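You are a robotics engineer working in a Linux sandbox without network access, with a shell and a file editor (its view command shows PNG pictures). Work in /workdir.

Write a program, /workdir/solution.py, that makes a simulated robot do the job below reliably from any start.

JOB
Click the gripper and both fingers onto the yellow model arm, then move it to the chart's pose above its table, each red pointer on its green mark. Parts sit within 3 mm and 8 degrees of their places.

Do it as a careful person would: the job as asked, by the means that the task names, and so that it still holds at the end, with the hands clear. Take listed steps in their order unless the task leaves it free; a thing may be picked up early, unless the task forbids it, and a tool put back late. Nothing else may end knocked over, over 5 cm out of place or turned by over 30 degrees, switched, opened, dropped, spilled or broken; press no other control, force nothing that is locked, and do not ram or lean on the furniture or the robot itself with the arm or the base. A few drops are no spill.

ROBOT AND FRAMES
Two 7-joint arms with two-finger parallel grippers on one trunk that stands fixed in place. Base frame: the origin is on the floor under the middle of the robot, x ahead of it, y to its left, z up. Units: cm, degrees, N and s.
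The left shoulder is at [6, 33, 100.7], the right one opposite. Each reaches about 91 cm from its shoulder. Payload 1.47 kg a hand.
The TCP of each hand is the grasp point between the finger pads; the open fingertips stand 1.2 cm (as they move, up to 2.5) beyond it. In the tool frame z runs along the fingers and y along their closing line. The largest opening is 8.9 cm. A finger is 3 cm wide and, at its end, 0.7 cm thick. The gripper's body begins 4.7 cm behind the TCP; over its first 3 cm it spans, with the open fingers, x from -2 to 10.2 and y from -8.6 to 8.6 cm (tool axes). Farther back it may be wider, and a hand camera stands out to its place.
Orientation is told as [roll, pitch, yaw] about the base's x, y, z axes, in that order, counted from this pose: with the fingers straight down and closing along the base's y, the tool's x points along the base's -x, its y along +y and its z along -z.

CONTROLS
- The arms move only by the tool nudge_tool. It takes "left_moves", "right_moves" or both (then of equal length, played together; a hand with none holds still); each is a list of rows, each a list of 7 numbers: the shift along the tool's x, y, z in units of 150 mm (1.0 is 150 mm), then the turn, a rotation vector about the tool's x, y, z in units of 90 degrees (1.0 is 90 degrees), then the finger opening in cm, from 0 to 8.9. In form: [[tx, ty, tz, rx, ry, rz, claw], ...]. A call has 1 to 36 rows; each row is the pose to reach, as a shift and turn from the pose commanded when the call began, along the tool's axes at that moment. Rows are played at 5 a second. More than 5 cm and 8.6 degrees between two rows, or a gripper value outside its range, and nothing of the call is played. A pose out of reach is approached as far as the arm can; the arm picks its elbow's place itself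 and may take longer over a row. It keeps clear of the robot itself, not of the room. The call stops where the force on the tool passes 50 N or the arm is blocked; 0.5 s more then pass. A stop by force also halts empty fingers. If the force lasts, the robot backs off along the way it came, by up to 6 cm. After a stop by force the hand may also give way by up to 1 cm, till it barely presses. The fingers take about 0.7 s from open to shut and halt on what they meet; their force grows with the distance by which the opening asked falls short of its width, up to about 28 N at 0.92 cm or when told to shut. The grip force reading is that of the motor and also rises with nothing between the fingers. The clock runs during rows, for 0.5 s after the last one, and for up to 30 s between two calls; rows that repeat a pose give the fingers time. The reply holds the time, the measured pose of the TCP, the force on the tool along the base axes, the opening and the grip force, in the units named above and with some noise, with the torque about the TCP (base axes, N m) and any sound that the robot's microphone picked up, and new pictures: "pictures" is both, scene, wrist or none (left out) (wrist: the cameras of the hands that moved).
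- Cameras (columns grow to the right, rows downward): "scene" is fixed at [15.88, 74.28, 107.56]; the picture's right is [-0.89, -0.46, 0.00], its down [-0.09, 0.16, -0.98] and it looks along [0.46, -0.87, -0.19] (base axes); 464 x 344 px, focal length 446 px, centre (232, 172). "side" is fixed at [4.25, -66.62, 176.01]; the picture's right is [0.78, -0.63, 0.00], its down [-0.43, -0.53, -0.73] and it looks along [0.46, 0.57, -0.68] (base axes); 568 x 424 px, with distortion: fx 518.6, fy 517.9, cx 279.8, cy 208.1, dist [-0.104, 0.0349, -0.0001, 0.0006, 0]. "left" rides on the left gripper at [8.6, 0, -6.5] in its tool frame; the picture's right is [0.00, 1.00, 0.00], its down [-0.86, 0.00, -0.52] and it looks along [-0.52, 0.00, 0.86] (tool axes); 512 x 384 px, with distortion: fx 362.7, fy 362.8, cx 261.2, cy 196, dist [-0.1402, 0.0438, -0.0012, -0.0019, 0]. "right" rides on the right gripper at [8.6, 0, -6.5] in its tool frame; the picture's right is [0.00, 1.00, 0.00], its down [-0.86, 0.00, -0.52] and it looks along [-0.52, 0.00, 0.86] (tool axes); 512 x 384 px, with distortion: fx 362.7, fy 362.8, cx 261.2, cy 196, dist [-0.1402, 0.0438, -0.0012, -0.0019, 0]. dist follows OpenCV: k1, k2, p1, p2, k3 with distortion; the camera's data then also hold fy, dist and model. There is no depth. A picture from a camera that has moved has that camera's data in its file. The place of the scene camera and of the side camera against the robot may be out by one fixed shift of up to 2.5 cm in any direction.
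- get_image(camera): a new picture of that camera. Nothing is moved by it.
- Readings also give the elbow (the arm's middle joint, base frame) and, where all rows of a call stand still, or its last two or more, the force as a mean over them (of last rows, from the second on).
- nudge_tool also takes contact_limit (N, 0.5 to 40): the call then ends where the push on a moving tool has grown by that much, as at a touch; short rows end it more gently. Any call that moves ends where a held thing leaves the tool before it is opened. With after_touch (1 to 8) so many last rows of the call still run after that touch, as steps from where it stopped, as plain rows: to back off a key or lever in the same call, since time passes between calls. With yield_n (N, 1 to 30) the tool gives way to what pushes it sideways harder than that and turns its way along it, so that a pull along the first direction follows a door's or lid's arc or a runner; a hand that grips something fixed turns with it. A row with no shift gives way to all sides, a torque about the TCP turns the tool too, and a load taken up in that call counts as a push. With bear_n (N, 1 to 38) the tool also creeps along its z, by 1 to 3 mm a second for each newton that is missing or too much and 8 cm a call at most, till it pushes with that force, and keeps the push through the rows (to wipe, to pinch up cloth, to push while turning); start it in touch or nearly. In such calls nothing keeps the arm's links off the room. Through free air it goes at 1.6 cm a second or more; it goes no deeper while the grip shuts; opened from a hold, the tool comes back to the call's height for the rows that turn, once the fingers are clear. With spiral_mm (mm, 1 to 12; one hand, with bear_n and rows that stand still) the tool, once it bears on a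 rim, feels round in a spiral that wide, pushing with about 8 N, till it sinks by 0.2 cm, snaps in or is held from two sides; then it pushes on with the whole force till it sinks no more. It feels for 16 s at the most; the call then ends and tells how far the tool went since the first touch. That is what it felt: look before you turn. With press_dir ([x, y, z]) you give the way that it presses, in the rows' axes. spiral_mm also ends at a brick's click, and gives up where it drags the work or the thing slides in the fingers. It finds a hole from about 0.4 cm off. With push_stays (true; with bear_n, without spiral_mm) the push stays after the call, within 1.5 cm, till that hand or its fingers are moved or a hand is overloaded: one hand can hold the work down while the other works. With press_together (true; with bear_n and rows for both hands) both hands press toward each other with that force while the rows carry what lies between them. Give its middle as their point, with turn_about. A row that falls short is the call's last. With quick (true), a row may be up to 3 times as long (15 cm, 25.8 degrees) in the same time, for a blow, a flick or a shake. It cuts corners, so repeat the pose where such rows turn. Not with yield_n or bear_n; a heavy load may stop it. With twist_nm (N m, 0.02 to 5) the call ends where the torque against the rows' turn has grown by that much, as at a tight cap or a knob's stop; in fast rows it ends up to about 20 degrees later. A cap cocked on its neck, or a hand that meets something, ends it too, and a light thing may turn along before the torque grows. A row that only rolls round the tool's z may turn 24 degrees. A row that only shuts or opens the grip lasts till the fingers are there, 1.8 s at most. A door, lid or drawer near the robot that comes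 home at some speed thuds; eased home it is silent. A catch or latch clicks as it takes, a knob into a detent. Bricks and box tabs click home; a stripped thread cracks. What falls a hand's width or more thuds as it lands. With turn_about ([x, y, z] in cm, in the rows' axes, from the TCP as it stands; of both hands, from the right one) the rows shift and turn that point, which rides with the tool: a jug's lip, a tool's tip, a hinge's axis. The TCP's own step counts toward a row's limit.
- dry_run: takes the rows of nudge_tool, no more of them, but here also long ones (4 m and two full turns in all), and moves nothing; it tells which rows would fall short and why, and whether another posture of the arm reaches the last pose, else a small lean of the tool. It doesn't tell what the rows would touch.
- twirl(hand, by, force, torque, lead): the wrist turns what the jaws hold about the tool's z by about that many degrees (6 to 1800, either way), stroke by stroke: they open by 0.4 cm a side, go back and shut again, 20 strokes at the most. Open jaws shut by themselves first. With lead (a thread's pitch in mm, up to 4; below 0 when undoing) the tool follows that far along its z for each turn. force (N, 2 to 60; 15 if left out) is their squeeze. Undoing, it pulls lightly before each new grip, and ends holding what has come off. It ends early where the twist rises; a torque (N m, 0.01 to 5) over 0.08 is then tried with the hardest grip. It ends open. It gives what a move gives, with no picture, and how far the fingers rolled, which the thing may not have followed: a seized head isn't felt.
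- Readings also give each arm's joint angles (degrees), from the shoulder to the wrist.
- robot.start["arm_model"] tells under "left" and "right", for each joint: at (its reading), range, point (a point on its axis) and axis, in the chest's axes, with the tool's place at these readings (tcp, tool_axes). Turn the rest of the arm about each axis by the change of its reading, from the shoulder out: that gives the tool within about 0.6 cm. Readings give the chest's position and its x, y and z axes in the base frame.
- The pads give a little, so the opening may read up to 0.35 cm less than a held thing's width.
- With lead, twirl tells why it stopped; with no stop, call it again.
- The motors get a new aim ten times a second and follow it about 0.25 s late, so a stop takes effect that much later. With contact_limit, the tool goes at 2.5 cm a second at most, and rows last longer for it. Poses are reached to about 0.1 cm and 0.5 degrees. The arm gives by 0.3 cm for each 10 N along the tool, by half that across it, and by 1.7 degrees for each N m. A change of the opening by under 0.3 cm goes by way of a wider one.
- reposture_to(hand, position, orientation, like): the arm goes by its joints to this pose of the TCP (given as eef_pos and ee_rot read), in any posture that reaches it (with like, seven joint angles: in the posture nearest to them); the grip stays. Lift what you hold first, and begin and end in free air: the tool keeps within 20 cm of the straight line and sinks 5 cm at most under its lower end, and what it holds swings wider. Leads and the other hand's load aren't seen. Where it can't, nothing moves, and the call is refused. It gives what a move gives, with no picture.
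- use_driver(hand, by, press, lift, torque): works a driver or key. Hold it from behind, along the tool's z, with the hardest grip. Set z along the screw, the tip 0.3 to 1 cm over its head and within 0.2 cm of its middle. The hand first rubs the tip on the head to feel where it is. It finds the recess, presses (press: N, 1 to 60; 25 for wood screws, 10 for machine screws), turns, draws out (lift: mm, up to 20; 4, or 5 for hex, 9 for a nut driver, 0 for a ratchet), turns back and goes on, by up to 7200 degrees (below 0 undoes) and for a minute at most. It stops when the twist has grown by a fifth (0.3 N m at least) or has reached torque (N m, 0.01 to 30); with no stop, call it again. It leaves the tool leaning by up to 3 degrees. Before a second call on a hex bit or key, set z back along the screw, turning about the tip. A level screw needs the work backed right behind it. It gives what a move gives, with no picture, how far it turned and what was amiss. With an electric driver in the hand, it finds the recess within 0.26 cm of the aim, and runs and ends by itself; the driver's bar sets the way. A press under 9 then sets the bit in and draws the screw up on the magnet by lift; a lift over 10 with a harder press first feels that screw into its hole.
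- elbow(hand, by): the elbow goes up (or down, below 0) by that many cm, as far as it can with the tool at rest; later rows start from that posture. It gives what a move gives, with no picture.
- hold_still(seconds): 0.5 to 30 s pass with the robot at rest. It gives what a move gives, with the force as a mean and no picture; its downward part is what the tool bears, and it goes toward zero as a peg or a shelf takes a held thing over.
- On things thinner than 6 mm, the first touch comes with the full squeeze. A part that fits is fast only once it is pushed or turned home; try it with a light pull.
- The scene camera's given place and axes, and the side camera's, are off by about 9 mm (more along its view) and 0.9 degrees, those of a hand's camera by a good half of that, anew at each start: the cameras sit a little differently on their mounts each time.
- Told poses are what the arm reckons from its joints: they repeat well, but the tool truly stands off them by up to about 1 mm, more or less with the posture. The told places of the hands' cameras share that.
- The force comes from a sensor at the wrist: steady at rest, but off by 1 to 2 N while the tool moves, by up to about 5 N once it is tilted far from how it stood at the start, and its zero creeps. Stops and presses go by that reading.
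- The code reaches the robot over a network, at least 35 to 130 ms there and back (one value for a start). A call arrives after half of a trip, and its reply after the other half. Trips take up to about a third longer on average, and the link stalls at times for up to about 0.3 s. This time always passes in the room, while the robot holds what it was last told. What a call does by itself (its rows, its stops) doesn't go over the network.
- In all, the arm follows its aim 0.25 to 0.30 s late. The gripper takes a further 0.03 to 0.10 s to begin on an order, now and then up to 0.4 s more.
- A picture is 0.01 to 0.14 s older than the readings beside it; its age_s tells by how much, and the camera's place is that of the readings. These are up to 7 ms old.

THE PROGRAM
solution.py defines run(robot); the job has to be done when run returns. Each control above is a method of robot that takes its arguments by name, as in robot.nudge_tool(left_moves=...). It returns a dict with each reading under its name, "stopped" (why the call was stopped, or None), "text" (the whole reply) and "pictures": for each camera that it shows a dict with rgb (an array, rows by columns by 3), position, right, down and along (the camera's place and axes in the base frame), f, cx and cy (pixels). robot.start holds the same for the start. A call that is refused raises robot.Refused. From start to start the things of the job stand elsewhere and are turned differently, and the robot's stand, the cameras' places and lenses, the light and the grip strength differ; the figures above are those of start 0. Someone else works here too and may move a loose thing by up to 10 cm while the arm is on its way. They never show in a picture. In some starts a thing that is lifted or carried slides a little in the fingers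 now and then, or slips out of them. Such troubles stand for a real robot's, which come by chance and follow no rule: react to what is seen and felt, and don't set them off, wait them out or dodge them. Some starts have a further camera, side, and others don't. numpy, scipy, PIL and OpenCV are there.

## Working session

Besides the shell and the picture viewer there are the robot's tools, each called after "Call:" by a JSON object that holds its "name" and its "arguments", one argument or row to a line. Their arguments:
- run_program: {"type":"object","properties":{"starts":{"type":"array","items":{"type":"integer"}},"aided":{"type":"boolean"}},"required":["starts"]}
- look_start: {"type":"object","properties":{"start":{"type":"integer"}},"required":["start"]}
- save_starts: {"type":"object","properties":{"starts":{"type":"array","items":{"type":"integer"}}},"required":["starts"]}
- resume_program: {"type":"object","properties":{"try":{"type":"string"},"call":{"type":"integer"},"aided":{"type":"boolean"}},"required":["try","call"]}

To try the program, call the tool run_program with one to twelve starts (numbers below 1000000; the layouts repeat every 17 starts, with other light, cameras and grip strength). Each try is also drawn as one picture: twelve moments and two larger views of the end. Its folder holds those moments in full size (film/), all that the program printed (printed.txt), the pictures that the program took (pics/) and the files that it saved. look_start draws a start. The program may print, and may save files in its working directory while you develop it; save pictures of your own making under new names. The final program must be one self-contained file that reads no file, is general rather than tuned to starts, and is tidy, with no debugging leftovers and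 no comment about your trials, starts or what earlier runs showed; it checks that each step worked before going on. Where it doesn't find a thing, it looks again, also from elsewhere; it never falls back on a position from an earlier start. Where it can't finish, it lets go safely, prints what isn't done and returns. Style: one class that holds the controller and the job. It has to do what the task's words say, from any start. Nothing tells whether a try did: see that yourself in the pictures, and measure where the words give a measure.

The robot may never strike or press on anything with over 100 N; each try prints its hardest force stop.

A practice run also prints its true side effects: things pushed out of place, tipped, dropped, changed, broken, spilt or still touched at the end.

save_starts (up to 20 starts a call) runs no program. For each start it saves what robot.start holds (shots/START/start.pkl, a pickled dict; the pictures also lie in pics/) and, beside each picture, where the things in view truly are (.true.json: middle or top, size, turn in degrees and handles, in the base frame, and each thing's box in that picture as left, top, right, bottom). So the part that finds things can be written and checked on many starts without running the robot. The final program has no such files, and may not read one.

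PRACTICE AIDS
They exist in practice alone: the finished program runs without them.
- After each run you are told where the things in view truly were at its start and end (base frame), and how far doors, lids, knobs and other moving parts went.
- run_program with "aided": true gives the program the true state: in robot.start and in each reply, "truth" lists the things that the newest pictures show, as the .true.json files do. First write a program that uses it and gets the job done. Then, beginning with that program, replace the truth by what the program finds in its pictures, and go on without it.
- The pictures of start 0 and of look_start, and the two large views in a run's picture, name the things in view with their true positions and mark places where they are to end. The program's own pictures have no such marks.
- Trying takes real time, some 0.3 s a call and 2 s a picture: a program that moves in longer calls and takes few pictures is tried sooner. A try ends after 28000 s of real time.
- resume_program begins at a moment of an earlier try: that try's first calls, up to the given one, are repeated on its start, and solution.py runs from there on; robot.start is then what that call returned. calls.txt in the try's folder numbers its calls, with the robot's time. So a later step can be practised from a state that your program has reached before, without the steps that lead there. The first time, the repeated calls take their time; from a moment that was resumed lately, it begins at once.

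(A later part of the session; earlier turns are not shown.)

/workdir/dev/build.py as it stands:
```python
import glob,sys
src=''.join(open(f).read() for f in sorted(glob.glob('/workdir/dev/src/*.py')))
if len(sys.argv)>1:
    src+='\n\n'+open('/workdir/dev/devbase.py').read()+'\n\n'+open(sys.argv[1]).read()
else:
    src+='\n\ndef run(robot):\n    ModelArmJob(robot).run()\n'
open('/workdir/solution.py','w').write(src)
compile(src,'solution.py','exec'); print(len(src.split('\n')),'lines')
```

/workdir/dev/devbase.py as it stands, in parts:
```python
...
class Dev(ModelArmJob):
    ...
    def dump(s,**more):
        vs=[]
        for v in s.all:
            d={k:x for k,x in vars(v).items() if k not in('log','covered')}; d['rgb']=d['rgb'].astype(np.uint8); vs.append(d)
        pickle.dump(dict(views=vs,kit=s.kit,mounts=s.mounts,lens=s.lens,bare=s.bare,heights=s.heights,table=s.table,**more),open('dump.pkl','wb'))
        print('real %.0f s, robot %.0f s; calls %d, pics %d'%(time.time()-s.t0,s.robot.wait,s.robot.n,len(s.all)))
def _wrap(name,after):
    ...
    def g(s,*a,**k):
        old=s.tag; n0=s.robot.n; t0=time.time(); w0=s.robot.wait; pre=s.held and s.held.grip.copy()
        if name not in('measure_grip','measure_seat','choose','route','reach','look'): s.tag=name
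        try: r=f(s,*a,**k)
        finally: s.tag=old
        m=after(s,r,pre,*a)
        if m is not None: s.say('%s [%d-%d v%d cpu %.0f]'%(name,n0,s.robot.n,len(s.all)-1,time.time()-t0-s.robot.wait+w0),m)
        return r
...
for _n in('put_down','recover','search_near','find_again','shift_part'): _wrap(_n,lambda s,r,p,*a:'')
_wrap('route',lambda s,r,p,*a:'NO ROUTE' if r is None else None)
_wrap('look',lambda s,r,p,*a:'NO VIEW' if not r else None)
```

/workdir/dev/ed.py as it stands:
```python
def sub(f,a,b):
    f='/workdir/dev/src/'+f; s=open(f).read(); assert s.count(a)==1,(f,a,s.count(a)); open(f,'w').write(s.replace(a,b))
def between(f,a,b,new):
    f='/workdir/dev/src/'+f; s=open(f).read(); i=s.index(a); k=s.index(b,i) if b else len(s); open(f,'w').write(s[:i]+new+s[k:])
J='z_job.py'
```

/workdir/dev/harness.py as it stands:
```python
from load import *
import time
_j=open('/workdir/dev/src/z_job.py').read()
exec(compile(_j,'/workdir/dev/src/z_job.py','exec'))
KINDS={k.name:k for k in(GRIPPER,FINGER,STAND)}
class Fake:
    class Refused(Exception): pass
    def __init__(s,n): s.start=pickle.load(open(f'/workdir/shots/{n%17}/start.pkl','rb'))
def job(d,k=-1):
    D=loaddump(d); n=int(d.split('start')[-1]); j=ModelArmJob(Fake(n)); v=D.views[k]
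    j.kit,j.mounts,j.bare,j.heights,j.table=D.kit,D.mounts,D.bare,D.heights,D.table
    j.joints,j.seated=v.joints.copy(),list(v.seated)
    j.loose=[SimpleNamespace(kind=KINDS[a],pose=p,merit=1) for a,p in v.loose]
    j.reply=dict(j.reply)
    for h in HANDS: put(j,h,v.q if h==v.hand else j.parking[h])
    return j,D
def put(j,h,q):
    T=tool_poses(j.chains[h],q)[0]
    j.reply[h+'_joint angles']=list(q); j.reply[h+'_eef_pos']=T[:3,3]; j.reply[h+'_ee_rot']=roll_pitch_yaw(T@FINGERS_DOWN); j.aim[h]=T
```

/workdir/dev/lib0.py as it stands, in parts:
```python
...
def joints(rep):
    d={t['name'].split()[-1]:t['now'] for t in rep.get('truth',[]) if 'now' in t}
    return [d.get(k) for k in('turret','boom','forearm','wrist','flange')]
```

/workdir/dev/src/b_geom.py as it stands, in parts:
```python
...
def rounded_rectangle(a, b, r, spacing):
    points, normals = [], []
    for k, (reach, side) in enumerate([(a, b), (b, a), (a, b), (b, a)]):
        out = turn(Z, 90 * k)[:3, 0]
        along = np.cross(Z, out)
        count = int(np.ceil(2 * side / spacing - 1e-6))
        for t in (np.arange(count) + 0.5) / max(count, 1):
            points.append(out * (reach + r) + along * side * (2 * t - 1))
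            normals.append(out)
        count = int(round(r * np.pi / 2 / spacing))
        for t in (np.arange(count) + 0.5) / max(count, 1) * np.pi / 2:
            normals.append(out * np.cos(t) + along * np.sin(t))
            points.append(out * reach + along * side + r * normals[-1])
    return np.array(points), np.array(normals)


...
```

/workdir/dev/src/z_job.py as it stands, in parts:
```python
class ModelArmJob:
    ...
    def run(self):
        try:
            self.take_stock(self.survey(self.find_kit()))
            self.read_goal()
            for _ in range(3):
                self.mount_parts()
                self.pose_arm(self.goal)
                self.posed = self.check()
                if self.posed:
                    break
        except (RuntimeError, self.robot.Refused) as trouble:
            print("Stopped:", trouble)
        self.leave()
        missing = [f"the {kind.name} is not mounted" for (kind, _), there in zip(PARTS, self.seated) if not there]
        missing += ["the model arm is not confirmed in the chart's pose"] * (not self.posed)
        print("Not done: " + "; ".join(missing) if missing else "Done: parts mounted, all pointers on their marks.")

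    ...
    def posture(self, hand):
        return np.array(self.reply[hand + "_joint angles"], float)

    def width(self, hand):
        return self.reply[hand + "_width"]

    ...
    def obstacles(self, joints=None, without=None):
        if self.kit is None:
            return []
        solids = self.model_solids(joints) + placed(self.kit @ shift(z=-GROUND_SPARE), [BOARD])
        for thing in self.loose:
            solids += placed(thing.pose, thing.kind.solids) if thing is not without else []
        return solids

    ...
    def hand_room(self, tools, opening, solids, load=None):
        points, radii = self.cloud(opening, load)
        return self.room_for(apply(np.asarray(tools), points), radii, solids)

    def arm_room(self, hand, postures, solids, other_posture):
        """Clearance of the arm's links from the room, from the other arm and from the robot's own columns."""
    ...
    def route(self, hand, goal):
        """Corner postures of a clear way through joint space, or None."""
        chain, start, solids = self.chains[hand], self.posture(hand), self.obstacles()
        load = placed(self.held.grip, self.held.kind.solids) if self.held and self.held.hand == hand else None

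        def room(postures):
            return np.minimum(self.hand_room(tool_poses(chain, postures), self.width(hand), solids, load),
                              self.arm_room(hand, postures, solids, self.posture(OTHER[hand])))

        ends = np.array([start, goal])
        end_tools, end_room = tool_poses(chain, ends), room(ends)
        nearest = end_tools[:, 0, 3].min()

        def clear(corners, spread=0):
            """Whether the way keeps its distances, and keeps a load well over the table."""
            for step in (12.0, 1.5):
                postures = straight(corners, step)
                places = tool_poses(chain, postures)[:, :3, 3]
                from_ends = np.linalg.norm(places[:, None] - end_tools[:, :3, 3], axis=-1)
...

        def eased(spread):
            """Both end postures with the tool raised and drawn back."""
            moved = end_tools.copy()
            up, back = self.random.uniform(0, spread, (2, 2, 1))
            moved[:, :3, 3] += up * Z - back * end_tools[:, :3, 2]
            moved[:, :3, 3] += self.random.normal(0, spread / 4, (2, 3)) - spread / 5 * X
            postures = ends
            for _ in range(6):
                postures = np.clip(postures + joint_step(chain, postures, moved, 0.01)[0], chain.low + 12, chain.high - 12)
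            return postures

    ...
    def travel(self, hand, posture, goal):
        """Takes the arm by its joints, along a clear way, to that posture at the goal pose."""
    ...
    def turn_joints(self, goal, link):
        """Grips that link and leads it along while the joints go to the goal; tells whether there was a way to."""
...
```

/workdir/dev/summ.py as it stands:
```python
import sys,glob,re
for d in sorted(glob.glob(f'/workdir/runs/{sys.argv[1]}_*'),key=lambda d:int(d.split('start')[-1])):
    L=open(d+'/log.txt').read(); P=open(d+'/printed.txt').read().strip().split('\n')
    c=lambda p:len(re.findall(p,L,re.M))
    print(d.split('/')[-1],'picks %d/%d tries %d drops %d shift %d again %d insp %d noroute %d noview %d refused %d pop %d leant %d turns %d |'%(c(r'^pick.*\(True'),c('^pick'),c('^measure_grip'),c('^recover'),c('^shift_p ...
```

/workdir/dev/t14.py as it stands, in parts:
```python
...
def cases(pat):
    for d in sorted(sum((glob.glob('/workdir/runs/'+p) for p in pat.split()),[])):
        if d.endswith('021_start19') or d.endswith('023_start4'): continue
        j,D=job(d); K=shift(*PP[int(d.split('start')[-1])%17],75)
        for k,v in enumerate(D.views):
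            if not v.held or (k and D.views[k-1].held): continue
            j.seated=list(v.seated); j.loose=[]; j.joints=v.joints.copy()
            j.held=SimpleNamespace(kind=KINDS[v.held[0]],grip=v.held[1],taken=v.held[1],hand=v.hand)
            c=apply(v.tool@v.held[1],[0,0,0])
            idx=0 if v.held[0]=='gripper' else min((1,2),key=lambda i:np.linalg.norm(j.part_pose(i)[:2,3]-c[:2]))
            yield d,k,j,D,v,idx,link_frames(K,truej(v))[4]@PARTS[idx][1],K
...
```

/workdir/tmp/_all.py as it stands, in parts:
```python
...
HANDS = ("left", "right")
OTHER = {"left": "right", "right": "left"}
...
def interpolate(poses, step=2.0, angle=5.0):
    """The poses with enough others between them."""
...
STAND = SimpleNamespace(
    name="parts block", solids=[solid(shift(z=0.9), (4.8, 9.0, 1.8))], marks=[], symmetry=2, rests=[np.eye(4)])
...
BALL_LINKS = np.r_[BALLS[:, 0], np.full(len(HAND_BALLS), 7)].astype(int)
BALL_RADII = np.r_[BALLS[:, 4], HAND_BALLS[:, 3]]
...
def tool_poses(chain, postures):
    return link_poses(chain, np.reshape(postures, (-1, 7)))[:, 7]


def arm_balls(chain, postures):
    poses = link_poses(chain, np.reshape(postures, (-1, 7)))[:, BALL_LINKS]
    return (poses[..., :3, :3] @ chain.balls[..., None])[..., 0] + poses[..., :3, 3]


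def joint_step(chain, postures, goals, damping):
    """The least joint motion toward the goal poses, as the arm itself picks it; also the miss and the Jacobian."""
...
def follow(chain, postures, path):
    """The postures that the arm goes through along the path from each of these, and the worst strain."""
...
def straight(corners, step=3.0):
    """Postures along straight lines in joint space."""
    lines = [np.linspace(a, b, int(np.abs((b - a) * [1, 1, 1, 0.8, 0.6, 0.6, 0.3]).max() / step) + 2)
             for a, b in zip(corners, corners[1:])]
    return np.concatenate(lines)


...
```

```bash
cd /workdir/dev; python3 - <<'E'
from ed import *
sub('b_geom.py','count = int(round(r * np.pi / 2 / spacing))','count = max(int(r > 0), round(r * np.pi / 2 / spacing))')
sub(J,'''        except (RuntimeError, self.robot.Refused) as trouble:
            print("Stopped:", trouble)''','''        except Exception as trouble:
            print("Stopped:", trouble)''')
sub(J,'''        except (RuntimeError, self.robot.Refused) as trouble:
            print("The hands are not parked:", trouble)''','''        except Exception as trouble:
            print("The hands are not parked:", trouble)''')
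E
python3 summ.py 024 | cut -c1-150; cd ../runs; grep -h "^take_stock" 024_*/log.txt | grep -o "finger [^|]*m[0-9.]*" | grep -o "m[0-9.]*$" | sort | head -8 | tr '\n' ' '; grep -v "^   \[" 024_start45/log.txt | sed 's/array//g' | cut -c1-200 | sed -n 2,24p
```

```text
024_start38 picks 3/3 tries 3 drops 0 shift 0 again 0 insp 2 noroute 0 noview 0 refused 0 pop 0 leant 0 turns 2 | Done: parts mounted, all pointers on
024_start39 picks 3/3 tries 3 drops 0 shift 0 again 0 insp 2 noroute 0 noview 0 refused 4 pop 0 leant 0 turns 2 | Done: parts mounted, all pointers on
024_start40 picks 3/3 tries 3 drops 0 shift 0 again 0 insp 2 noroute 0 noview 0 refused 0 pop 0 leant 0 turns 2 | Done: parts mounted, all pointers on
024_start41 picks 0/0 tries 0 drops 0 shift 0 again 0 insp 0 noroute 0 noview 0 refused 0 pop 0 leant 0 turns 0 | Traceback (most recent call last): /
024_start42 picks 3/3 tries 3 drops 0 shift 0 again 0 insp 2 noroute 0 noview 0 refused 1 pop 0 leant 0 turns 2 | Done: parts mounted, all pointers on
024_start43 picks 3/3 tries 3 drops 0 shift 0 again 0 insp 2 noroute 0 noview 0 refused 0 pop 0 leant 0 turns 2 | Done: parts mounted, all pointers on
024_start44 picks 3/3 tries 3 drops 0 shift 0 again 0 insp 2 noroute 0 noview 0 refused 0 pop 0 leant 0 turns 2 | Done: parts mounted, all pointers on
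024_start45 picks 3/3 tries 4 drops 0 shift 0 again 0 insp 2 noroute 0 noview 0 refused 0 pop 0 leant 0 turns 2 | Done: parts mounted, all pointers on
024_start46 picks 3/3 tries 3 drops 0 shift 0 again 0 insp 3 noroute 2 noview 0 refused 0 pop 0 leant 0 turns 3 | Done: parts mounted, all pointers on
024_start47 picks 3/3 tries 3 drops 0 shift 0 again 0 insp 2 noroute 0 noview 0 refused 0 pop 0 leant 0 turns 2 | Done: parts mounted, all pointers on
024_start48 picks 3/3 tries 3 drops 0 shift 0 again 0 insp 2 noroute 0 noview 0 refused 0 pop 0 leant 0 turns 2 | Done: parts mounted, all pointers on
024_start49 picks 3/3 tries 3 drops 0 shift 0 again 0 insp 2 noroute 0 noview 0 refused 0 pop 0 leant 0 turns 2 | Done: parts mounted, all pointers on
m1.09 m1.18 m1.18 m1.19 m1.19 m1.19 m1.20 m1.21 take_stock [56-56 v9 cpu 14] gripper [-21.22 -26.18] z1.0 m1.75 err [-0.03  0.01  0.14] tilt 0/0 | parts block [-8.67 14.81] z1.0 m1.55 err [ 0.02 -0.    0.05] tilt 0/0 | finger [-18.31 -20.71] z1.0 m
parts_seen [66-66 v11 cpu 0] ([False, False, False], ([0.12, 0.06, 0.08]))
inspect [56-66 v11 cpu 1] (([ 30.29, -60.71, 120.25, -59.66,  -0.12]), [30.0, -60.0, 120.0, -60.0, 0.0], ([-61.48,  89.44, -62.23, 148.27,  81.37]))
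read_goal [56-66 v11 cpu 1] [-30.  30.  60.  90.  90.]
pick [66-76 v13 cpu 0] (True, 'right', 'total 2.6 lean 15 open 7.0', ([0.85]), 4.79)
measure_grip [83-83 v14 cpu 0] (([5.68]), ([-0.11,  0.01,  0.2 ]), 'err [-0.11  0.01 -0.03] tilt 6/6')
measure_seat [83-83 v14 cpu 0] (0, (([ 0.01, -0.07, -0.02,  0.2 ,  0.03]), ([0.65])))
parts_seen [89-89 v15 cpu 0] ([True, False, False], ([0.72, 0.08, 0.11]))
seat [76-89 v15 cpu 1] [True, False, False]
pick [89-104 v17 cpu 1] (True, 'left', 'total 3.6 lean 30 open 3.4', ([0.51]), 1.19)
measure_grip [108-108 v18 cpu 0] (([0.23]), ([0.02, 0.11, 0.01]), 'err [0.1  0.13 0.09] tilt 0/0')
measure_seat [108-108 v18 cpu 0] (1, (([ 0.19, -0.07,  0.01,  0.42, -7.95]), ([0.79])))
measure_grip [113-113 v19 cpu 1] (([0.09]), ([ 0.03, -0.01,  0.01]), 'err [0.05 0.09 0.1 ] tilt 0/1')
measure_seat [113-113 v19 cpu 0] (1, (([ 0.18, -0.1 , -0.01,  0.74, -7.69]), ([0.79])))
parts_seen [119-119 v20 cpu 0] ([True, True, False], ([0.82, 0.44, 0.17]))
seat [104-119 v20 cpu 2] [True, True, False]
pick [119-135 v22 cpu 0] (True, 'right', 'total 5.8 lean 60 open 3.4', ([0.6]), 1.19)
measure_grip [143-143 v23 cpu 1] (([-0.02]), ([-0.02,  0.09,  0.01]), 'err [-0.19  0.1   0.09] tilt 0/0')
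measure_seat [143-143 v23 cpu 0] (2, (([ 0.05, -0.08,  0.01,  0.31, -0.46]), ([0.53])))
parts_seen [149-149 v24 cpu 0] ([True, True, True], ([0.9 , 0.72, 0.9 ]))
seat [135-149 v24 cpu 2] [True, True, True]
turn_joints [149-157 v24 cpu 1] (True, 4, ([ 30.29, -60.71, 120.25, -59.66,  90.  ]), [30.0, -60.0, 119.9, -60.3, 90.0])
turn_joints [157-174 v24 cpu 2] (True, 3, ([-30.,  30.,  60.,  90.,  90.]), [-29.6, 29.5, 60.2, 90.2, 90.0])
```

```bash
cd /workdir/runs; sed 's/array//g' 024_start46/log.txt | cut -c1-200 | tail -16; grep -B1 -A1 REFUSED 024_start39/log.txt | cut -c1-170
```

```text
seat [110-120 v23 cpu 1] [True, True, True]
   [126 nudge_tool] ['heard: click, click, click']
turn_joints [120-128 v23 cpu 1] (True, 4, ([ 29.68, -60.58, 120.16, -60.05,  90.  ]), [30.1, -60.0, 119.9, -60.3, 90.1])
route [128-128 v23 cpu 5] NO ROUTE
route [128-128 v23 cpu 5] NO ROUTE
   [136 nudge_tool] ['heard: click, click, click']
   [137 nudge_tool] ['heard: click, click, click, click']
   [138 nudge_tool] ['heard: click, click, click']
turn_joints [128-140 v23 cpu 12] (True, 3, ([-30.,  30.,  60.,  90.,  90.]), [-29.5, 29.8, 60.4, 86.6, 90.0])
parts_seen [150-150 v25 cpu 0] ([True, True, True], ([0.67, 0.87, 0.83]))
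inspect [140-150 v25 cpu 5] (([-29.64,  29.62,  60.56,  86.36,  90.26]), [-29.5, 29.8, 60.4, 86.6, 90.0], ([-0.42,  0.43,  1.18,  2.57,  0.55]))
   [156 nudge_tool] ['heard: click']
turn_joints [150-158 v25 cpu 0] (True, 3, ([-30.  ,  30.  ,  60.  ,  90.  ,  90.26]), [-29.6, 29.9, 60.4, 90.0, 90.0])
parts_seen [168-168 v27 cpu 0] ([True, True, True], ([0.63, 0.7 , 0.76]))
inspect [158-168 v27 cpu 6] (([-29.73,  29.58,  60.69,  89.69,  90.24]), [-29.6, 29.9, 60.4, 90.0, 90.0], ([-0.  , -0.57,  1.57, -1.43,  0.55]))
check [168-168 v27 cpu 0] True
pick [89-103 v21 cpu 1] (True, 'left', 'total 5.3 lean 0 open 3.4', array([0.47]), 1.19)
   [106 reposture_to] REFUSED it found no way there; nothing moved
   [107 reposture_to] REFUSED it found no way there; nothing moved
   [111 reposture_to] REFUSED it found no way there; nothing moved
   [114 reposture_to] REFUSED it found no way there; nothing moved
measure_grip [119-119 v22 cpu 1] (array([0.21]), array([ 0.  ,  0.02, -0.01]), 'err [ 0.02 -0.01 -0.02] tilt 0/0')
```

```bash
cd /workdir/dev; cat > t13.py <<'E'
from harness import *
tot=[]
for d in ['024_start46','023_start7','022_start24','024_start38','022_start35','024_start45','024_start49']:
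    j,D=job('/workdir/runs/'+d,12); out=[]
    for h in HANDS: put(j,h,j.parking[h])
    j.seated=[True]*3; j.loose=[t for t in j.loose if t.kind is STAND]
    def first(ch):
        c=ch[0]; put(j,c.hand,follow(j.chains[c.hand],c.posture[None],interpolate(c.path,2,5))[0][0,-1]); j.reply[c.hand+'_width']=4.6
    j.reach=first; j.turn_joints(np.r_[j.joints[:4],90],4); j.joints[4]=90
    def reach(ch):
        for c in ch[:3]:
            q=j.posture(OTHER[c.hand]); put(j,OTHER[c.hand],j.parking[OTHER[c.hand]])
            for _ in range(3):
                t=time.time(); r=j.route(c.hand,c.posture); out.append('-' if r is None else str(len(r))); tot.append((r is None,time.time()-t,0 if r is None else len(straight(r))))
            out.append('|'); put(j,OTHER[c.hand],q)
    j.reach=reach
    j.turn_joints(np.array([-30,30,60,90,90.]),3)
    print(d[-7:],''.join(out))
print(np.mean(tot,0),len(tot))
E
python3 t13.py; cp src/z_job.py /workdir/tmp/z_024.py; python3 - <<'E'
from ed import *
between(J,'''        for spread in (6, 10, 14, 18, 24, 30):
            tries = []''','''    def travel(''','''        ways_out, ways_in = [[start]], [[goal]]
        for spread in (6, 10, 14, 18, 24, 30):
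            for a, b in (eased(spread) for _ in range(16)):
                ways_out += [[start, a]] * clear([start, a], spread)
                ways_in += [[b, goal]] * clear([b, goal], spread)
            tries = []
            for k in range(60):
                out, into = (ways[-1 - self.random.integers(min(len(ways), 16)) if k % 6 != side else 0]
                             for side, ways in enumerate((ways_out, ways_in)))
                between = (out[-1] + into[0]) / 2 + self.random.normal(0, spread, 7) + [0, -spread, 0, 0, 0, 0, 0]
                tries.append(out + [np.clip(between, chain.low + 12, chain.high - 12)] * (k % 6 > 3) + into)
            for corners in sorted(tries, key=lambda corners: len(straight(corners))):
                if clear(corners, spread):
                    return np.array(corners)
        return None

''')
E
python3 t13.py
```

```text
start46 455|445|554|
_start7 335|333|353|
start24 335|333|353|
start38 333|544|333|
start35 333|
start45 533|333|335|
start49 545|444|555|
[ 0.    0.59 34.35] 57
start46 544|545|555|
_start7 555|355|554|
start24 533|554|544|
start38 333|545|333|
start35 333|
start45 533|333|343|
start49 455|555|555|
[ 0.    0.83 37.61] 57
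```

```bash
cd /workdir/dev; cp src/z_job.py /workdir/tmp/z_pairs.py; cp /workdir/tmp/z_024.py src/z_job.py
python3 - <<'E'
s=open('devbase.py').read()
s=s.replace("_wrap('route',lambda s,r,p,*a:'NO ROUTE' if r is None else None)","_wrap('route',lambda s,r,p,h,g:'NO ROUTE '+repr((h,s.posture(h).tolist(),g.round(2).tolist(),s.posture(OTHER[h]).tolist(),s.width(h),s.joints.round(2).tolist())) if r is None else None)")
open('devbase.py','w').write(s)
E
cat > e13.py <<'E'
class Two(Dev):
    def turn_joints(s,goal,link):
        if link==3 and goal[0]<-10 and s.joints[0]>10 and s.kit[0,3]<50: return False
        return super().turn_joints(goal,link)
def run(robot):
    j=Two(robot)
    try: j.run()
    finally: j.dump()
E
python3 build.py e13.py
```

```text
1837 lines
```

Call:
{"name": "run_program", "arguments": {
  "starts": [46,41,35,38],
  "aided": true
}}

```text
start 46: the program ran to its end; ended at 264 s after 168 calls; force stops 0; side effects: none; picture: runs/025_start46/film.png
truly, at the start (base frame, cm): model gripper middle [55.3, -30.7, 75.2], turned 48.0 degrees; model finger middle [63.8, 13.7, 75.9], turned 3.0 degrees; model finger middle [60.9, 7.6, 75.9], turned 59.0 degrees; model forearm middle [54.1, 0.6, 92.2], turned to 120.0 degrees (shut 0.0, open 120.0); model arm flange middle [55.5, -5.3, 98.5], turned to 0.0 degrees (shut -30.0, open 150.0); model arm wrist middle [55.5, -5.3, 96.2], turned to -60.0 degrees (shut -90.0, open 120.0); model arm boom middle [53.1, -1.1, 86.3], turned to -60.0 degrees (shut -60.0, open 60.0); parts block middle [47.7, 10.0, 74.9], turned -90.0 degrees; model arm turret middle [56.8, -4.6, 81.9], turned to 30.0 degrees (shut -120.0, open 120.0); red hose plug middle [36.4, 30.3, 74.7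], turned -7.0 degrees; black hose plug middle [47.2, 31.3, 74.7], turned -7.0 degrees; yellow hose plug middle [43.6, 37.8, 74.7], turned -7.0 degrees
truly, at the end (base frame, cm): model gripper middle [46.6, -20.0, 89.2], turned 151.0 degrees; model finger middle [45.5, -19.3, 86.8], turned -119.0 degrees; model finger middle [47.7, -20.6, 86.8], turned 150.0 degrees; blue hose plug middle [40.0, 41.8, 74.7], turned -7.0 degrees; model arm wrist middle [46.6, -20.0, 93.1], turned to 89.7 degrees (shut -90.0, open 120.0)
truly, parts that move: model forearm turns from 0 (shut) to 120 (open) degrees: 120 at the start, 60.2 to 120 on the way, 60.2 at the end; model arm flange turns from -30 (shut) to 150 (open) degrees: 0 at the start, 0 to 90 on the way, 90 at the end; model arm wrist turns from -90 (shut) to 120 (open) degrees: -60 at the start, -60.4 to 89.7 on the way, 89.7 at the end; model arm boom turns from -60 (shut) to 60 (open) degrees: -60 at the start, -60 to 30.1 on the way, 30.1 at the end; model arm turret turns from -120 (shut) to 120 (open) degrees: 30 at the start, -29.7 to 30 on the way, -29.7 at the end
Done: parts mounted, all pointers on their marks.
real 177 s, robot 140 s; calls 168, pics 28

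start 41: the program ran to its end; ended at 261 s after 158 calls; force stops 0; side effects: none; picture: runs/025_start41/film.png
truly, at the start (base frame, cm): model gripper middle [36.4, -31.2, 75.2], turned 81.0 degrees; model finger middle [40.3, 4.9, 75.9], turned -72.0 degrees; model finger middle [37.9, -21.4, 75.9], turned -179.0 degrees; model arm flange middle [55.5, -5.3, 98.5], turned to 0.0 degrees (shut -30.0, open 150.0); model arm wrist middle [55.5, -5.3, 96.2], turned to -60.0 degrees (shut -90.0, open 120.0); model forearm middle [54.1, 0.6, 92.2], turned to 120.0 degrees (shut 0.0, open 120.0); model arm boom middle [53.1, -1.1, 86.3], turned to -60.0 degrees (shut -60.0, open 60.0); model arm turret middle [56.8, -4.6, 81.9], turned to 30.0 degrees (shut -120.0, open 120.0); parts block middle [47.7, 10.0, 74.9], turned -90.0 degrees; black hose plug middle [47.2, 31.3, 74.7], turned -7.0 degrees
truly, at the end (base frame, cm): model gripper middle [46.5, -19.9, 89.4], turned 149.0 degrees; model finger middle [47.6, -20.6, 87.0], turned -31.0 degrees; model finger middle [45.4, -19.3, 87.0], turned 148.0 degrees; blue hose plug middle [40.0, 41.8, 74.7], turned -7.0 degrees; model arm wrist middle [46.5, -19.8, 93.3], turned to 89.1 degrees (shut -90.0, open 120.0)
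truly, parts that move: model arm flange turns from -30 (shut) to 150 (open) degrees: 0 at the start, -0.1 to 90 on the way, 90 at the end; model arm wrist turns from -90 (shut) to 120 (open) degrees: -60 at the start, -60 to 89.1 on the way, 89.1 at the end; model forearm turns from 0 (shut) to 120 (open) degrees: 120 at the start, 60.1 to 120 on the way, 60.1 at the end; model arm boom turns from -60 (shut) to 60 (open) degrees: -60 at the start, -60 to 29.6 on the way, 29.6 at the end; model arm turret turns from -120 (shut) to 120 (open) degrees: 30 at the start, -30.1 to 30.1 on the way, -30.1 at the end
Done: parts mounted, all pointers on their marks.
real 179 s, robot 138 s; calls 158, pics 26

start 35: the program ran to its end; ended at 279 s after 177 calls; force stops 0; side effects: none; picture: runs/025_start35/film.png
truly, at the start (base frame, cm): model gripper middle [29.0, -4.3, 75.2], turned -146.0 degrees; model finger middle [25.6, 8.9, 75.9], turned -30.0 degrees; model finger middle [37.4, 8.9, 76.9], turned 103.0 degrees; model arm flange middle [45.5, 19.7, 98.5], turned to 0.0 degrees (shut -30.0, open 150.0); model arm wrist middle [45.5, 19.7, 96.2], turned to -60.0 degrees (shut -90.0, open 120.0); model forearm middle [44.1, 25.6, 92.2], turned to 120.0 degrees (shut 0.0, open 120.0); model arm boom middle [43.1, 23.9, 86.3], turned to -60.0 degrees (shut -60.0, open 60.0); model arm turret middle [46.8, 20.4, 81.9], turned to 30.0 degrees (shut -120.0, open 120.0); parts block middle [37.7, 35.0, 74.9], turned -90.0 degrees; model arm chart middle [70.1, -4.8, 87.3], turned -99.0 degrees
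truly, at the end (base frame, cm): model gripper middle [36.6, 5.2, 89.3], turned -30.0 degrees; model finger middle [35.4, 5.8, 86.9], turned -30.0 degrees; model finger middle [37.7, 4.5, 86.9], turned 150.0 degrees; red hose plug middle [26.4, 55.3, 74.7], turned -7.0 degrees; black hose plug middle [37.2, 56.3, 74.7], turned -7.0 degrees; yellow hose plug middle [33.6, 62.8, 74.7], turned -7.0 degrees; blue hose plug middle [30.0, 66.8, 74.7], turned -7.0 degrees; parts block middle [37.7, 35.0, 74.9], turned -90.0 degrees; green hose plug middle [40.8, 65.8, 74.7], turned -7.0 degrees
truly, parts that move: model arm flange turns from -30 (shut) to 150 (open) degrees: 0 at the start, 0 to 90 on the way, 90 at the end; model arm wrist turns from -90 (shut) to 120 (open) degrees: -60 at the start, -60.5 to 90.2 on the way, 90.1 at the end; model forearm turns from 0 (shut) to 120 (open) degrees: 120 at the start, 60.2 to 120 on the way, 60.2 at the end; model arm boom turns from -60 (shut) to 60 (open) degrees: -60 at the start, -60 to 29.6 on the way, 29.6 at the end; model arm turret turns from -120 (shut) to 120 (open) degrees: 30 at the start, -30 to 30 on the way, -30 at the end
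Done: parts mounted, all pointers on their marks.
real 172 s, robot 146 s; calls 177, pics 26

start 38: the program ran to its end; ended at 255 s after 161 calls; force stops 0; side effects: none; picture: runs/025_start38/film.png
truly, at the start (base frame, cm): model gripper middle [51.7, -20.5, 75.2], turned 115.0 degrees; model finger middle [39.9, 4.7, 76.9], turned -179.0 degrees; model finger middle [49.9, 20.1, 75.9], turned 55.0 degrees; model arm flange middle [45.5, 9.7, 98.5], turned to 0.0 degrees (shut -30.0, open 150.0); model forearm middle [44.1, 15.6, 92.2], turned to 120.0 degrees (shut 0.0, open 120.0); model arm wrist middle [45.5, 9.7, 96.2], turned to -60.0 degrees (shut -90.0, open 120.0); model arm boom middle [43.1, 13.9, 86.3], turned to -60.0 degrees (shut -60.0, open 60.0); model arm turret middle [46.8, 10.4, 81.9], turned to 30.0 degrees (shut -120.0, open 120.0); parts block middle [37.7, 25.0, 74.9], turned -90.0 degrees; model arm chart middle [69.8, -17.1, 87.3], turned -87.0 degrees; black hose plug middle [37.2, 46.3, 74.7], turned -7.0 degrees
truly, at the end (base frame, cm): model gripper middle [36.5, -4.9, 89.1], turned 150.0 degrees; model finger middle [37.6, -5.5, 86.7], turned 60.0 degrees; model finger middle [35.3, -4.2, 86.7], turned -30.0 degrees; black hose plug middle [37.2, 46.3, 74.7], turned -7.0 degrees; green hose plug middle [40.8, 55.8, 74.7], turned -7.0 degrees
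truly, parts that move: model arm flange turns from -30 (shut) to 150 (open) degrees: 0 at the start, 0 to 90 on the way, 90 at the end; model forearm turns from 0 (shut) to 120 (open) degrees: 120 at the start, 60.2 to 120 on the way, 60.2 at the end; model arm wrist turns from -90 (shut) to 120 (open) degrees: -60 at the start, -60.3 to 89.8 on the way, 89.8 at the end; model arm boom turns from -60 (shut) to 60 (open) degrees: -60 at the start, -60 to 30.3 on the way, 30.3 at the end; model arm turret turns from -120 (shut) to 120 (open) degrees: 30 at the start, -30.2 to 30.1 on the way, -30.2 at the end
Done: parts mounted, all pointers on their marks.
real 161 s, robot 135 s; calls 161, pics 27
```

```bash
cd /workdir/runs; grep -h "NO ROUTE\|^turn_joints" 025_*/log.txt | sed 's/array//g' | cut -c1-330
```

```text
turn_joints [125-133 v23 cpu 2] (True, 4, ([ 29.95, -59.78, 119.74, -60.26,  90.  ]), [30.0, -60.0, 120.0, -60.1, 90.0])
turn_joints [133-148 v23 cpu 2] (True, 3, ([ 0., 30., 60., 90., 90.]), [0.3, 29.6, 60.2, 90.2, 90.0])
turn_joints [148-161 v23 cpu 0] (True, 2, ([-30.,  30.,  60.,  90.,  90.]), [-30.0, 29.6, 60.2, 90.1, 90.0])
turn_joints [123-131 v24 cpu 1] (True, 4, ([ 29.76, -60.19, 119.92, -59.77,  90.  ]), [30.0, -60.0, 120.0, -60.3, 90.0])
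turn_joints [131-142 v24 cpu 2] (True, 3, ([ 0., 30., 60., 90., 90.]), [0.1, 30.1, 60.2, 89.5, 90.0])
turn_joints [142-153 v24 cpu 0] (True, 2, ([-30.,  30.,  60.,  90.,  90.]), [-30.2, 30.3, 60.2, 89.8, 90.0])
turn_joints [122-130 v23 cpu 1] (True, 4, ([ 31.05, -59.9 , 120.26, -59.87,  90.  ]), [30.0, -60.0, 120.0, -59.9, 89.8])
route [133-133 v23 cpu 3] NO ROUTE ('left', [-28.6, -40.3, -10.2, 122.0, -6.8, 97.7, -127.2], [72.18, 42.06, -6.93, 92.14, -81.04, 92.64, 133.39], [-62.9, -39.9, 9.4, 121.9, 6.1, 97.8, 125.2], 4.84, [31.05, -59.9, 120.26, -59.87, 90.0])
route [133-133 v23 cpu 3] NO ROUTE ('left', [-28.6, -40.3, -10.2, 122.0, -6.8, 97.7, -127.2], [76.76, 42.58, -13.11, 92.27, -78.03, 89.75, 117.95], [-62.9, -39.9, 9.4, 121.9, 6.1, 97.8, 125.2], 4.84, [31.05, -59.9, 120.26, -59.87, 90.0])
route [133-133 v23 cpu 4] NO ROUTE ('left', [-28.6, -40.3, -10.2, 122.0, -6.8, 97.7, -127.2], [84.93, 44.41, -24.28, 92.59, -72.29, 84.39, 146.8], [-62.9, -39.9, 9.4, 121.9, 6.1, 97.8, 125.2], 4.84, [31.05, -59.9, 120.26, -59.87, 90.0])
turn_joints [130-146 v23 cpu 14] (True, 3, ([-30.,  30.,  60.,  90.,  90.]), [-30.1, 29.6, 60.1, 89.1, 90.0])
turn_joints [120-128 v23 cpu 1] (True, 4, ([ 29.65, -60.57, 120.11, -59.93,  90.  ]), [30.0, -60.0, 119.7, -60.4, 90.0])
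route [128-128 v23 cpu 3] NO ROUTE ('left', [49.9, 25.2, -7.6, 70.9, -11.2, 79.2, 74.7], [80.12, 41.85, -17.28, 94.67, -77.21, 86.67, 134.57], [-45.6, -39.2, -0.5, 122.1, -0.4, 97.1, 133.9], 4.64, [29.65, -60.57, 120.11, -59.93, 90.0])
route [128-128 v23 cpu 3] NO ROUTE ('left', [49.9, 25.2, -7.6, 70.9, -11.2, 79.2, 74.7], [76.27, 41.21, -12.16, 94.56, -79.68, 89.08, 119.97], [-45.6, -39.2, -0.5, 122.1, -0.4, 97.1, 133.9], 4.64, [29.65, -60.57, 120.11, -59.93, 90.0])
turn_joints [128-139 v23 cpu 7] (True, 3, ([-30.,  30.,  60.,  90.,  90.]), [-29.6, 29.9, 60.5, 86.6, 90.0])
turn_joints [149-157 v25 cpu 0] (True, 3, ([-30.  ,  30.  ,  60.  ,  90.  ,  90.67]), [-29.7, 30.1, 60.2, 89.7, 90.0])
```

```bash
cd /workdir/dev; cat > t16.py <<'E'
from harness import *
import re
for d in ('025_start41','025_start46'):
    j,D=job('/workdir/runs/'+d,23); j.seated=[True]*3; j.loose=[t for t in j.loose if t.kind is STAND]
    for l in open('/workdir/runs/'+d+'/log.txt'):
        if 'NO ROUTE' not in l: continue
        h,a,g,o,w,q=eval(l.split('NO ROUTE')[1]); put(j,h,np.array(a)); put(j,OTHER[h],np.array(o)); j.reply[h+'_width']=w; j.joints=np.array(q); g=np.array(g)
        ch=j.chains[h]; B=arm_balls(ch,g)[0]; O=arm_balls(j.chains[OTHER[h]],np.array(o))[0]
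        G=np.linalg.norm(B[:,None]-O,axis=-1)-BALL_RADII[:,None]-BALL_RADII-1.5; i,k=np.unravel_index(G.argmin(),G.shape)
        t=time.time()
        print(j.hand_room(tool_poses(ch,g),w,j.obstacles()),j.arm_room(h,g[None],j.obstacles(),np.array(o)),G.min(),BALL_LINKS[i],B[i],BALL_LINKS[k],O[k],[None if r is None else len(r) for r in (j.route(h,g) for _ in range(3))],'%.0f'%(time.time()-t))
E
python3 t16.py; cp /workdir/tmp/z_pairs.py src/z_job.py; python3 t16.py; cp /workdir/tmp/z_024.py src/z_job.py
```

```text
[2.13] [3.] 4.188129436409971 5 [ 27.93 -21.98  95.55] 1 [ 12.23 -29.81 100.72] [None, None, None] 10
[1.79] [3.] 4.188218899345033 5 [ 27.93 -21.98  95.55] 1 [ 12.23 -29.81 100.72] [None, None, None] 10
[1.77] [3.] 4.186888540114589 5 [ 27.93 -21.98  95.56] 1 [ 12.23 -29.81 100.72] [None, None, None] 10
[2.03] [3.] 4.467213407377594 5 [ 27.46 -21.24  95.4 ] 1 [ 11.03 -28.1  100.69] [None, None, None] 7
[1.75] [3.] 4.47175613265294 5 [ 27.46 -21.24  95.39] 1 [ 11.03 -28.1  100.69] [None, None, None] 9
[2.13] [3.] 4.188129436409971 5 [ 27.93 -21.98  95.55] 1 [ 12.23 -29.81 100.72] [5, 5, None] 10
[1.79] [3.] 4.188218899345033 5 [ 27.93 -21.98  95.55] 1 [ 12.23 -29.81 100.72] [4, 4, 5] 8
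[1.77] [3.] 4.186888540114589 5 [ 27.93 -21.98  95.56] 1 [ 12.23 -29.81 100.72] [None, 5, None] 9
[2.03] [3.] 4.467213407377594 5 [ 27.46 -21.24  95.4 ] 1 [ 11.03 -28.1  100.69] [5, 5, 5] 4
[1.75] [3.] 4.47175613265294 5 [ 27.46 -21.24  95.39] 1 [ 11.03 -28.1  100.69] [4, 5, 4] 4
```

```bash
cd /workdir/dev; python3 - <<'E'
from ed import *
between(J,'''        for spread in (6, 10, 14, 18, 24, 30):
            tries = []''','''    def travel(''','''        ways_out, ways_in = [[start]], [[goal]]
        for spread in (6, 10, 14, 18, 24, 30):
            away = [eased(spread) for _ in range(20)]
            outs = [[start, a] for a, _ in away if clear([start, a], spread)]
            ins = [[b, goal] for _, b in away if clear([b, goal], spread)]
            ways_out, ways_in = ways_out + outs, ways_in + ins
            tries = [out + [goal] for out in outs] + [[start] + into for into in ins]
            for k in range(50):
                out, into = (ways[-1 - self.random.integers(min(len(ways), 20))] for ways in (ways_out, ways_in))
                between = (out[-1] + into[0]) / 2 + self.random.normal(0, spread, 7) + [0, -spread, 0, 0, 0, 0, 0]
                tries.append(out + [np.clip(between, chain.low + 12, chain.high - 12)] * (k % 2) + into)
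            for corners in sorted(tries, key=lambda corners: len(straight(corners))):
                if clear(corners, spread):
                    return np.array(corners)
        return None

''')
E
python3 t13.py; python3 t16.py | cut -c 90-
```

```text
start46 555|454|555|
_start7 333|334|335|
start24 333|334|335|
start38 333|555|333|
start35 333|
start45 333|333|353|
start49 555|455|555|
[ 0.    0.69 32.39] 57
ne, 5] 11
 None] 13
ne] 12
 2
2
```

```bash
cd /workdir/dev; sed 's/            ways_out, ways_in = ways_out + outs, ways_in + ins/&; print(spread,len(outs),len(ins),[(tool_poses(chain,i[0])[0,:3,3]-end_tools[1,:3,3]).round() for i in ins[:4]])/' src/z_job.py > /workdir/tmp/zz.py; sed 's#/workdir/dev/src/z_job.py#/workdir/tmp/zz.py#g' harness.py > /workdir/tmp/harness2.py; sed 's/from harness/import sys; sys.path+=["\/workdir\/tmp","\/workdir\/dev"]\nfrom harness2/; s/range(3)/range(1)/' t16.py > /workdir/tmp/t16b.py; python3 /workdir/tmp/t16b.py | sed 's/array//g' | cut -c1-160 | head -14
```

```text
6 20 3 [([ 0., -1., -0.]), ([-0., -2.,  0.]), ([-2., -1., -2.])]
10 20 1 [([-2., -1., -0.])]
14 20 0 []
18 20 0 []
24 20 0 []
30 20 0 []
[2.13] [3.] 4.188129436409971 5 [ 27.93 -21.98  95.55] 1 [ 12.23 -29.81 100.72] [None] 5
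6 20 1 [([-2.,  2., -0.])]
10 20 0 []
14 20 0 []
18 20 0 []
24 20 0 []
30 20 0 []
[1.79] [3.] 4.188218899345033 5 [ 27.93 -21.98  95.55] 1 [ 12.23 -29.81 100.72] [None] 4
```

```bash
cd /workdir/dev; python3 - <<'E'
from ed import *
between(J,'''        def eased(spread):''','''    def travel(''','''        def eased(postures, spread):
            """The postures with the tool raised and drawn back by chance."""
            moved = tool_poses(chain, postures)
            up, back = self.random.uniform(0, spread, (2, len(postures), 1))
            moved[:, :3, 3] += up * Z - back * moved[:, :3, 2] - spread / 5 * X
            moved[:, :3, 3] += self.random.normal(0, spread / 4, (len(postures), 3))
            for _ in range(6):
                postures = np.clip(postures + joint_step(chain, postures, moved, 0.01)[0], low, high)
            return postures

        def recent(tree):
            return tree[-1 - self.random.integers(min(len(tree), 20))]

        if clear(ends):
            return ends
        trees = [[start]], [[goal]]
        for spread in (6, 8, 10, 14, 18, 24, 30):
            tries = []
            for tree, other in (trees, trees[::-1]):
                ways = [tree[0]] * 10 + [recent(tree) for _ in range(10)]
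                sizes = [spread] * 10 + [6] * 10
                for way, size in zip(ways, sizes):
                    way = way + [eased(way[-1][None], size)[0]]
                    if clear(way[-2:], spread):
                        tree.append(way)
                        tries.append((way + other[0])[::1 if tree is trees[0] else -1])
            for k in range(40):
                out, into = recent(trees[0]), recent(trees[1])
                between = (out[-1] + into[-1]) / 2 + self.random.normal(0, spread, 7) + [0, -spread, 0, 0, 0, 0, 0]
                tries.append(out + [np.clip(between, low, high)] * (k % 2) + into[::-1])
            for corners in sorted(tries, key=lambda corners: len(straight(corners))):
                if clear(corners, spread):
                    return np.array(corners)
        return None

''')
sub(J,'''        ends = np.array([start, goal])
''','''        ends, low, high = np.array([start, goal]), chain.low + 12, chain.high - 12
''')
E
python3 t13.py; python3 t16.py | cut -c 82-
```

```text
start46 555|555|555|
_start7 456|335|635|
start24 456|563|537|
start38 333|555|333|
start35 333|
start45 335|333|467|
start49 554|554|555|
[ 0.    1.01 35.14] 57
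None, 5, None] 15
None, 5, None] 13
6, None, None] 13
5, 5, 5] 2
, 5, 4] 2
```

```bash
cd /workdir/dev; ls; ls src; wc -l src/*; diff /workdir/tmp/z_pairs.py src/z_job.py
```

```text
balls.txt
build.py
crop.py
devbase.py
e1.py
e10.py
e11.py
e12.py
e13.py
e2.py
e3.py
e4.py
e5.py
e6.py
e7.py
e8.py
e9.py
ed.py
harness.py
lib0.py
load.py
sheet.py
src
summ.py
t1.py
t10.py
t11.py
t12.py
t13.py
t14.py
t15.py
t16.py
t2.py
t3.py
t4.py
t5.py
t6.py
t7.py
t8.py
t9.py
t_ik.py
vis0.py
a_head.py
b_geom.py
c_shapes.py
d_cam.py
d_edge.py
e_kin.py
f_room.py
g_find.py
z_job.py
   12 src/a_head.py
  180 src/b_geom.py
  166 src/c_shapes.py
  209 src/d_cam.py
   65 src/d_edge.py
  122 src/e_kin.py
   47 src/f_room.py
  136 src/g_find.py
  829 src/z_job.py
 1766 total
226c226
<         ends = np.array([start, goal])
---
>         ends, low, high = np.array([start, goal]), chain.low + 12, chain.high - 12
242,248c242,247
<         def eased(spread):
<             """Both end postures with the tool raised and drawn back."""
<             moved = end_tools.copy()
<             up, back = self.random.uniform(0, spread, (2, 2, 1))
<             moved[:, :3, 3] += up * Z - back * end_tools[:, :3, 2]
<             moved[:, :3, 3] += self.random.normal(0, spread / 4, (2, 3)) - spread / 5 * X
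<             postures = ends
---
>         def eased(postures, spread):
>             """The postures with the tool raised and drawn back by chance."""
>             moved = tool_poses(chain, postures)
>             up, back = self.random.uniform(0, spread, (2, len(postures), 1))
>             moved[:, :3, 3] += up * Z - back * moved[:, :3, 2] - spread / 5 * X
>             moved[:, :3, 3] += self.random.normal(0, spread / 4, (len(postures), 3))
250c249
<                 postures = np.clip(postures + joint_step(chain, postures, moved, 0.01)[0], chain.low + 12, chain.high - 12)
---
>                 postures = np.clip(postures + joint_step(chain, postures, moved, 0.01)[0], low, high)
252a252,254
>         def recent(tree):
>             return tree[-1 - self.random.integers(min(len(tree), 20))]
> 
255,259c257,258
<         ways_out, ways_in = [[start]], [[goal]]
<         for spread in (6, 10, 14, 18, 24, 30):
<             for a, b in (eased(spread) for _ in range(16)):
<                 ways_out += [[start, a]] * clear([start, a], spread)
<                 ways_in += [[b, goal]] * clear([b, goal], spread)
---
>         trees = [[start]], [[goal]]
>         for spread in (6, 8, 10, 14, 18, 24, 30):
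261,265c260,271
<             for k in range(60):
<                 out, into = (ways[-1 - self.random.integers(min(len(ways), 16)) if k % 6 != side else 0]
<                              for side, ways in enumerate((ways_out, ways_in)))
<                 between = (out[-1] + into[0]) / 2 + self.random.normal(0, spread, 7) + [0, -spread, 0, 0, 0, 0, 0]
<                 tries.append(out + [np.clip(between, chain.low + 12, chain.high - 12)] * (k % 6 > 3) + into)
---
>             for tree, other in (trees, trees[::-1]):
>                 ways = [tree[0]] * 10 + [recent(tree) for _ in range(10)]
>                 sizes = [spread] * 10 + [6] * 10
>                 for way, size in zip(ways, sizes):
>                     way = way + [eased(way[-1][None], size)[0]]
>                     if clear(way[-2:], spread):
>                         tree.append(way)
>                         tries.append((way + other[0])[::1 if tree is trees[0] else -1])
>             for k in range(40):
>                 out, into = recent(trees[0]), recent(trees[1])
>                 between = (out[-1] + into[-1]) / 2 + self.random.normal(0, spread, 7) + [0, -spread, 0, 0, 0, 0, 0]
>                 tries.append(out + [np.clip(between, low, high)] * (k % 2) + into[::-1])
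```

```bash
cd /workdir/dev; diff /workdir/tmp/z_024.py /workdir/tmp/z_pairs.py; cat build.py
```

```text
254a255
>         ways_out, ways_in = [[start]], [[goal]]
255a257,259
>             for a, b in (eased(spread) for _ in range(16)):
>                 ways_out += [[start, a]] * clear([start, a], spread)
>                 ways_in += [[b, goal]] * clear([b, goal], spread)
257,261c261,265
<             for _ in range(20):
<                 a, b = eased(spread)
<                 between = (a + b) / 2 + self.random.normal(0, spread, 7) + [0, -spread, 0, 0, 0, 0, 0]
<                 between = np.clip(between, chain.low + 12, chain.high - 12)
<                 tries += [[start, a, goal], [start, b, goal], [start, a, b, goal], [start, a, between, b, goal]]
---
>             for k in range(60):
>                 out, into = (ways[-1 - self.random.integers(min(len(ways), 16)) if k % 6 != side else 0]
>                              for side, ways in enumerate((ways_out, ways_in)))
>                 between = (out[-1] + into[0]) / 2 + self.random.normal(0, spread, 7) + [0, -spread, 0, 0, 0, 0, 0]
>                 tries.append(out + [np.clip(between, chain.low + 12, chain.high - 12)] * (k % 6 > 3) + into)
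import glob,sys
src=''.join(open(f).read() for f in sorted(glob.glob('/workdir/dev/src/*.py')))
if len(sys.argv)>1:
    src+='\n\n'+open('/workdir/dev/devbase.py').read()+'\n\n'+open(sys.argv[1]).read()
else:
    src+='\n\ndef run(robot):\n    ModelArmJob(robot).run()\n'
open('/workdir/solution.py','w').write(src)
compile(src,'solution.py','exec'); print(len(src.split('\n')),'lines')
```

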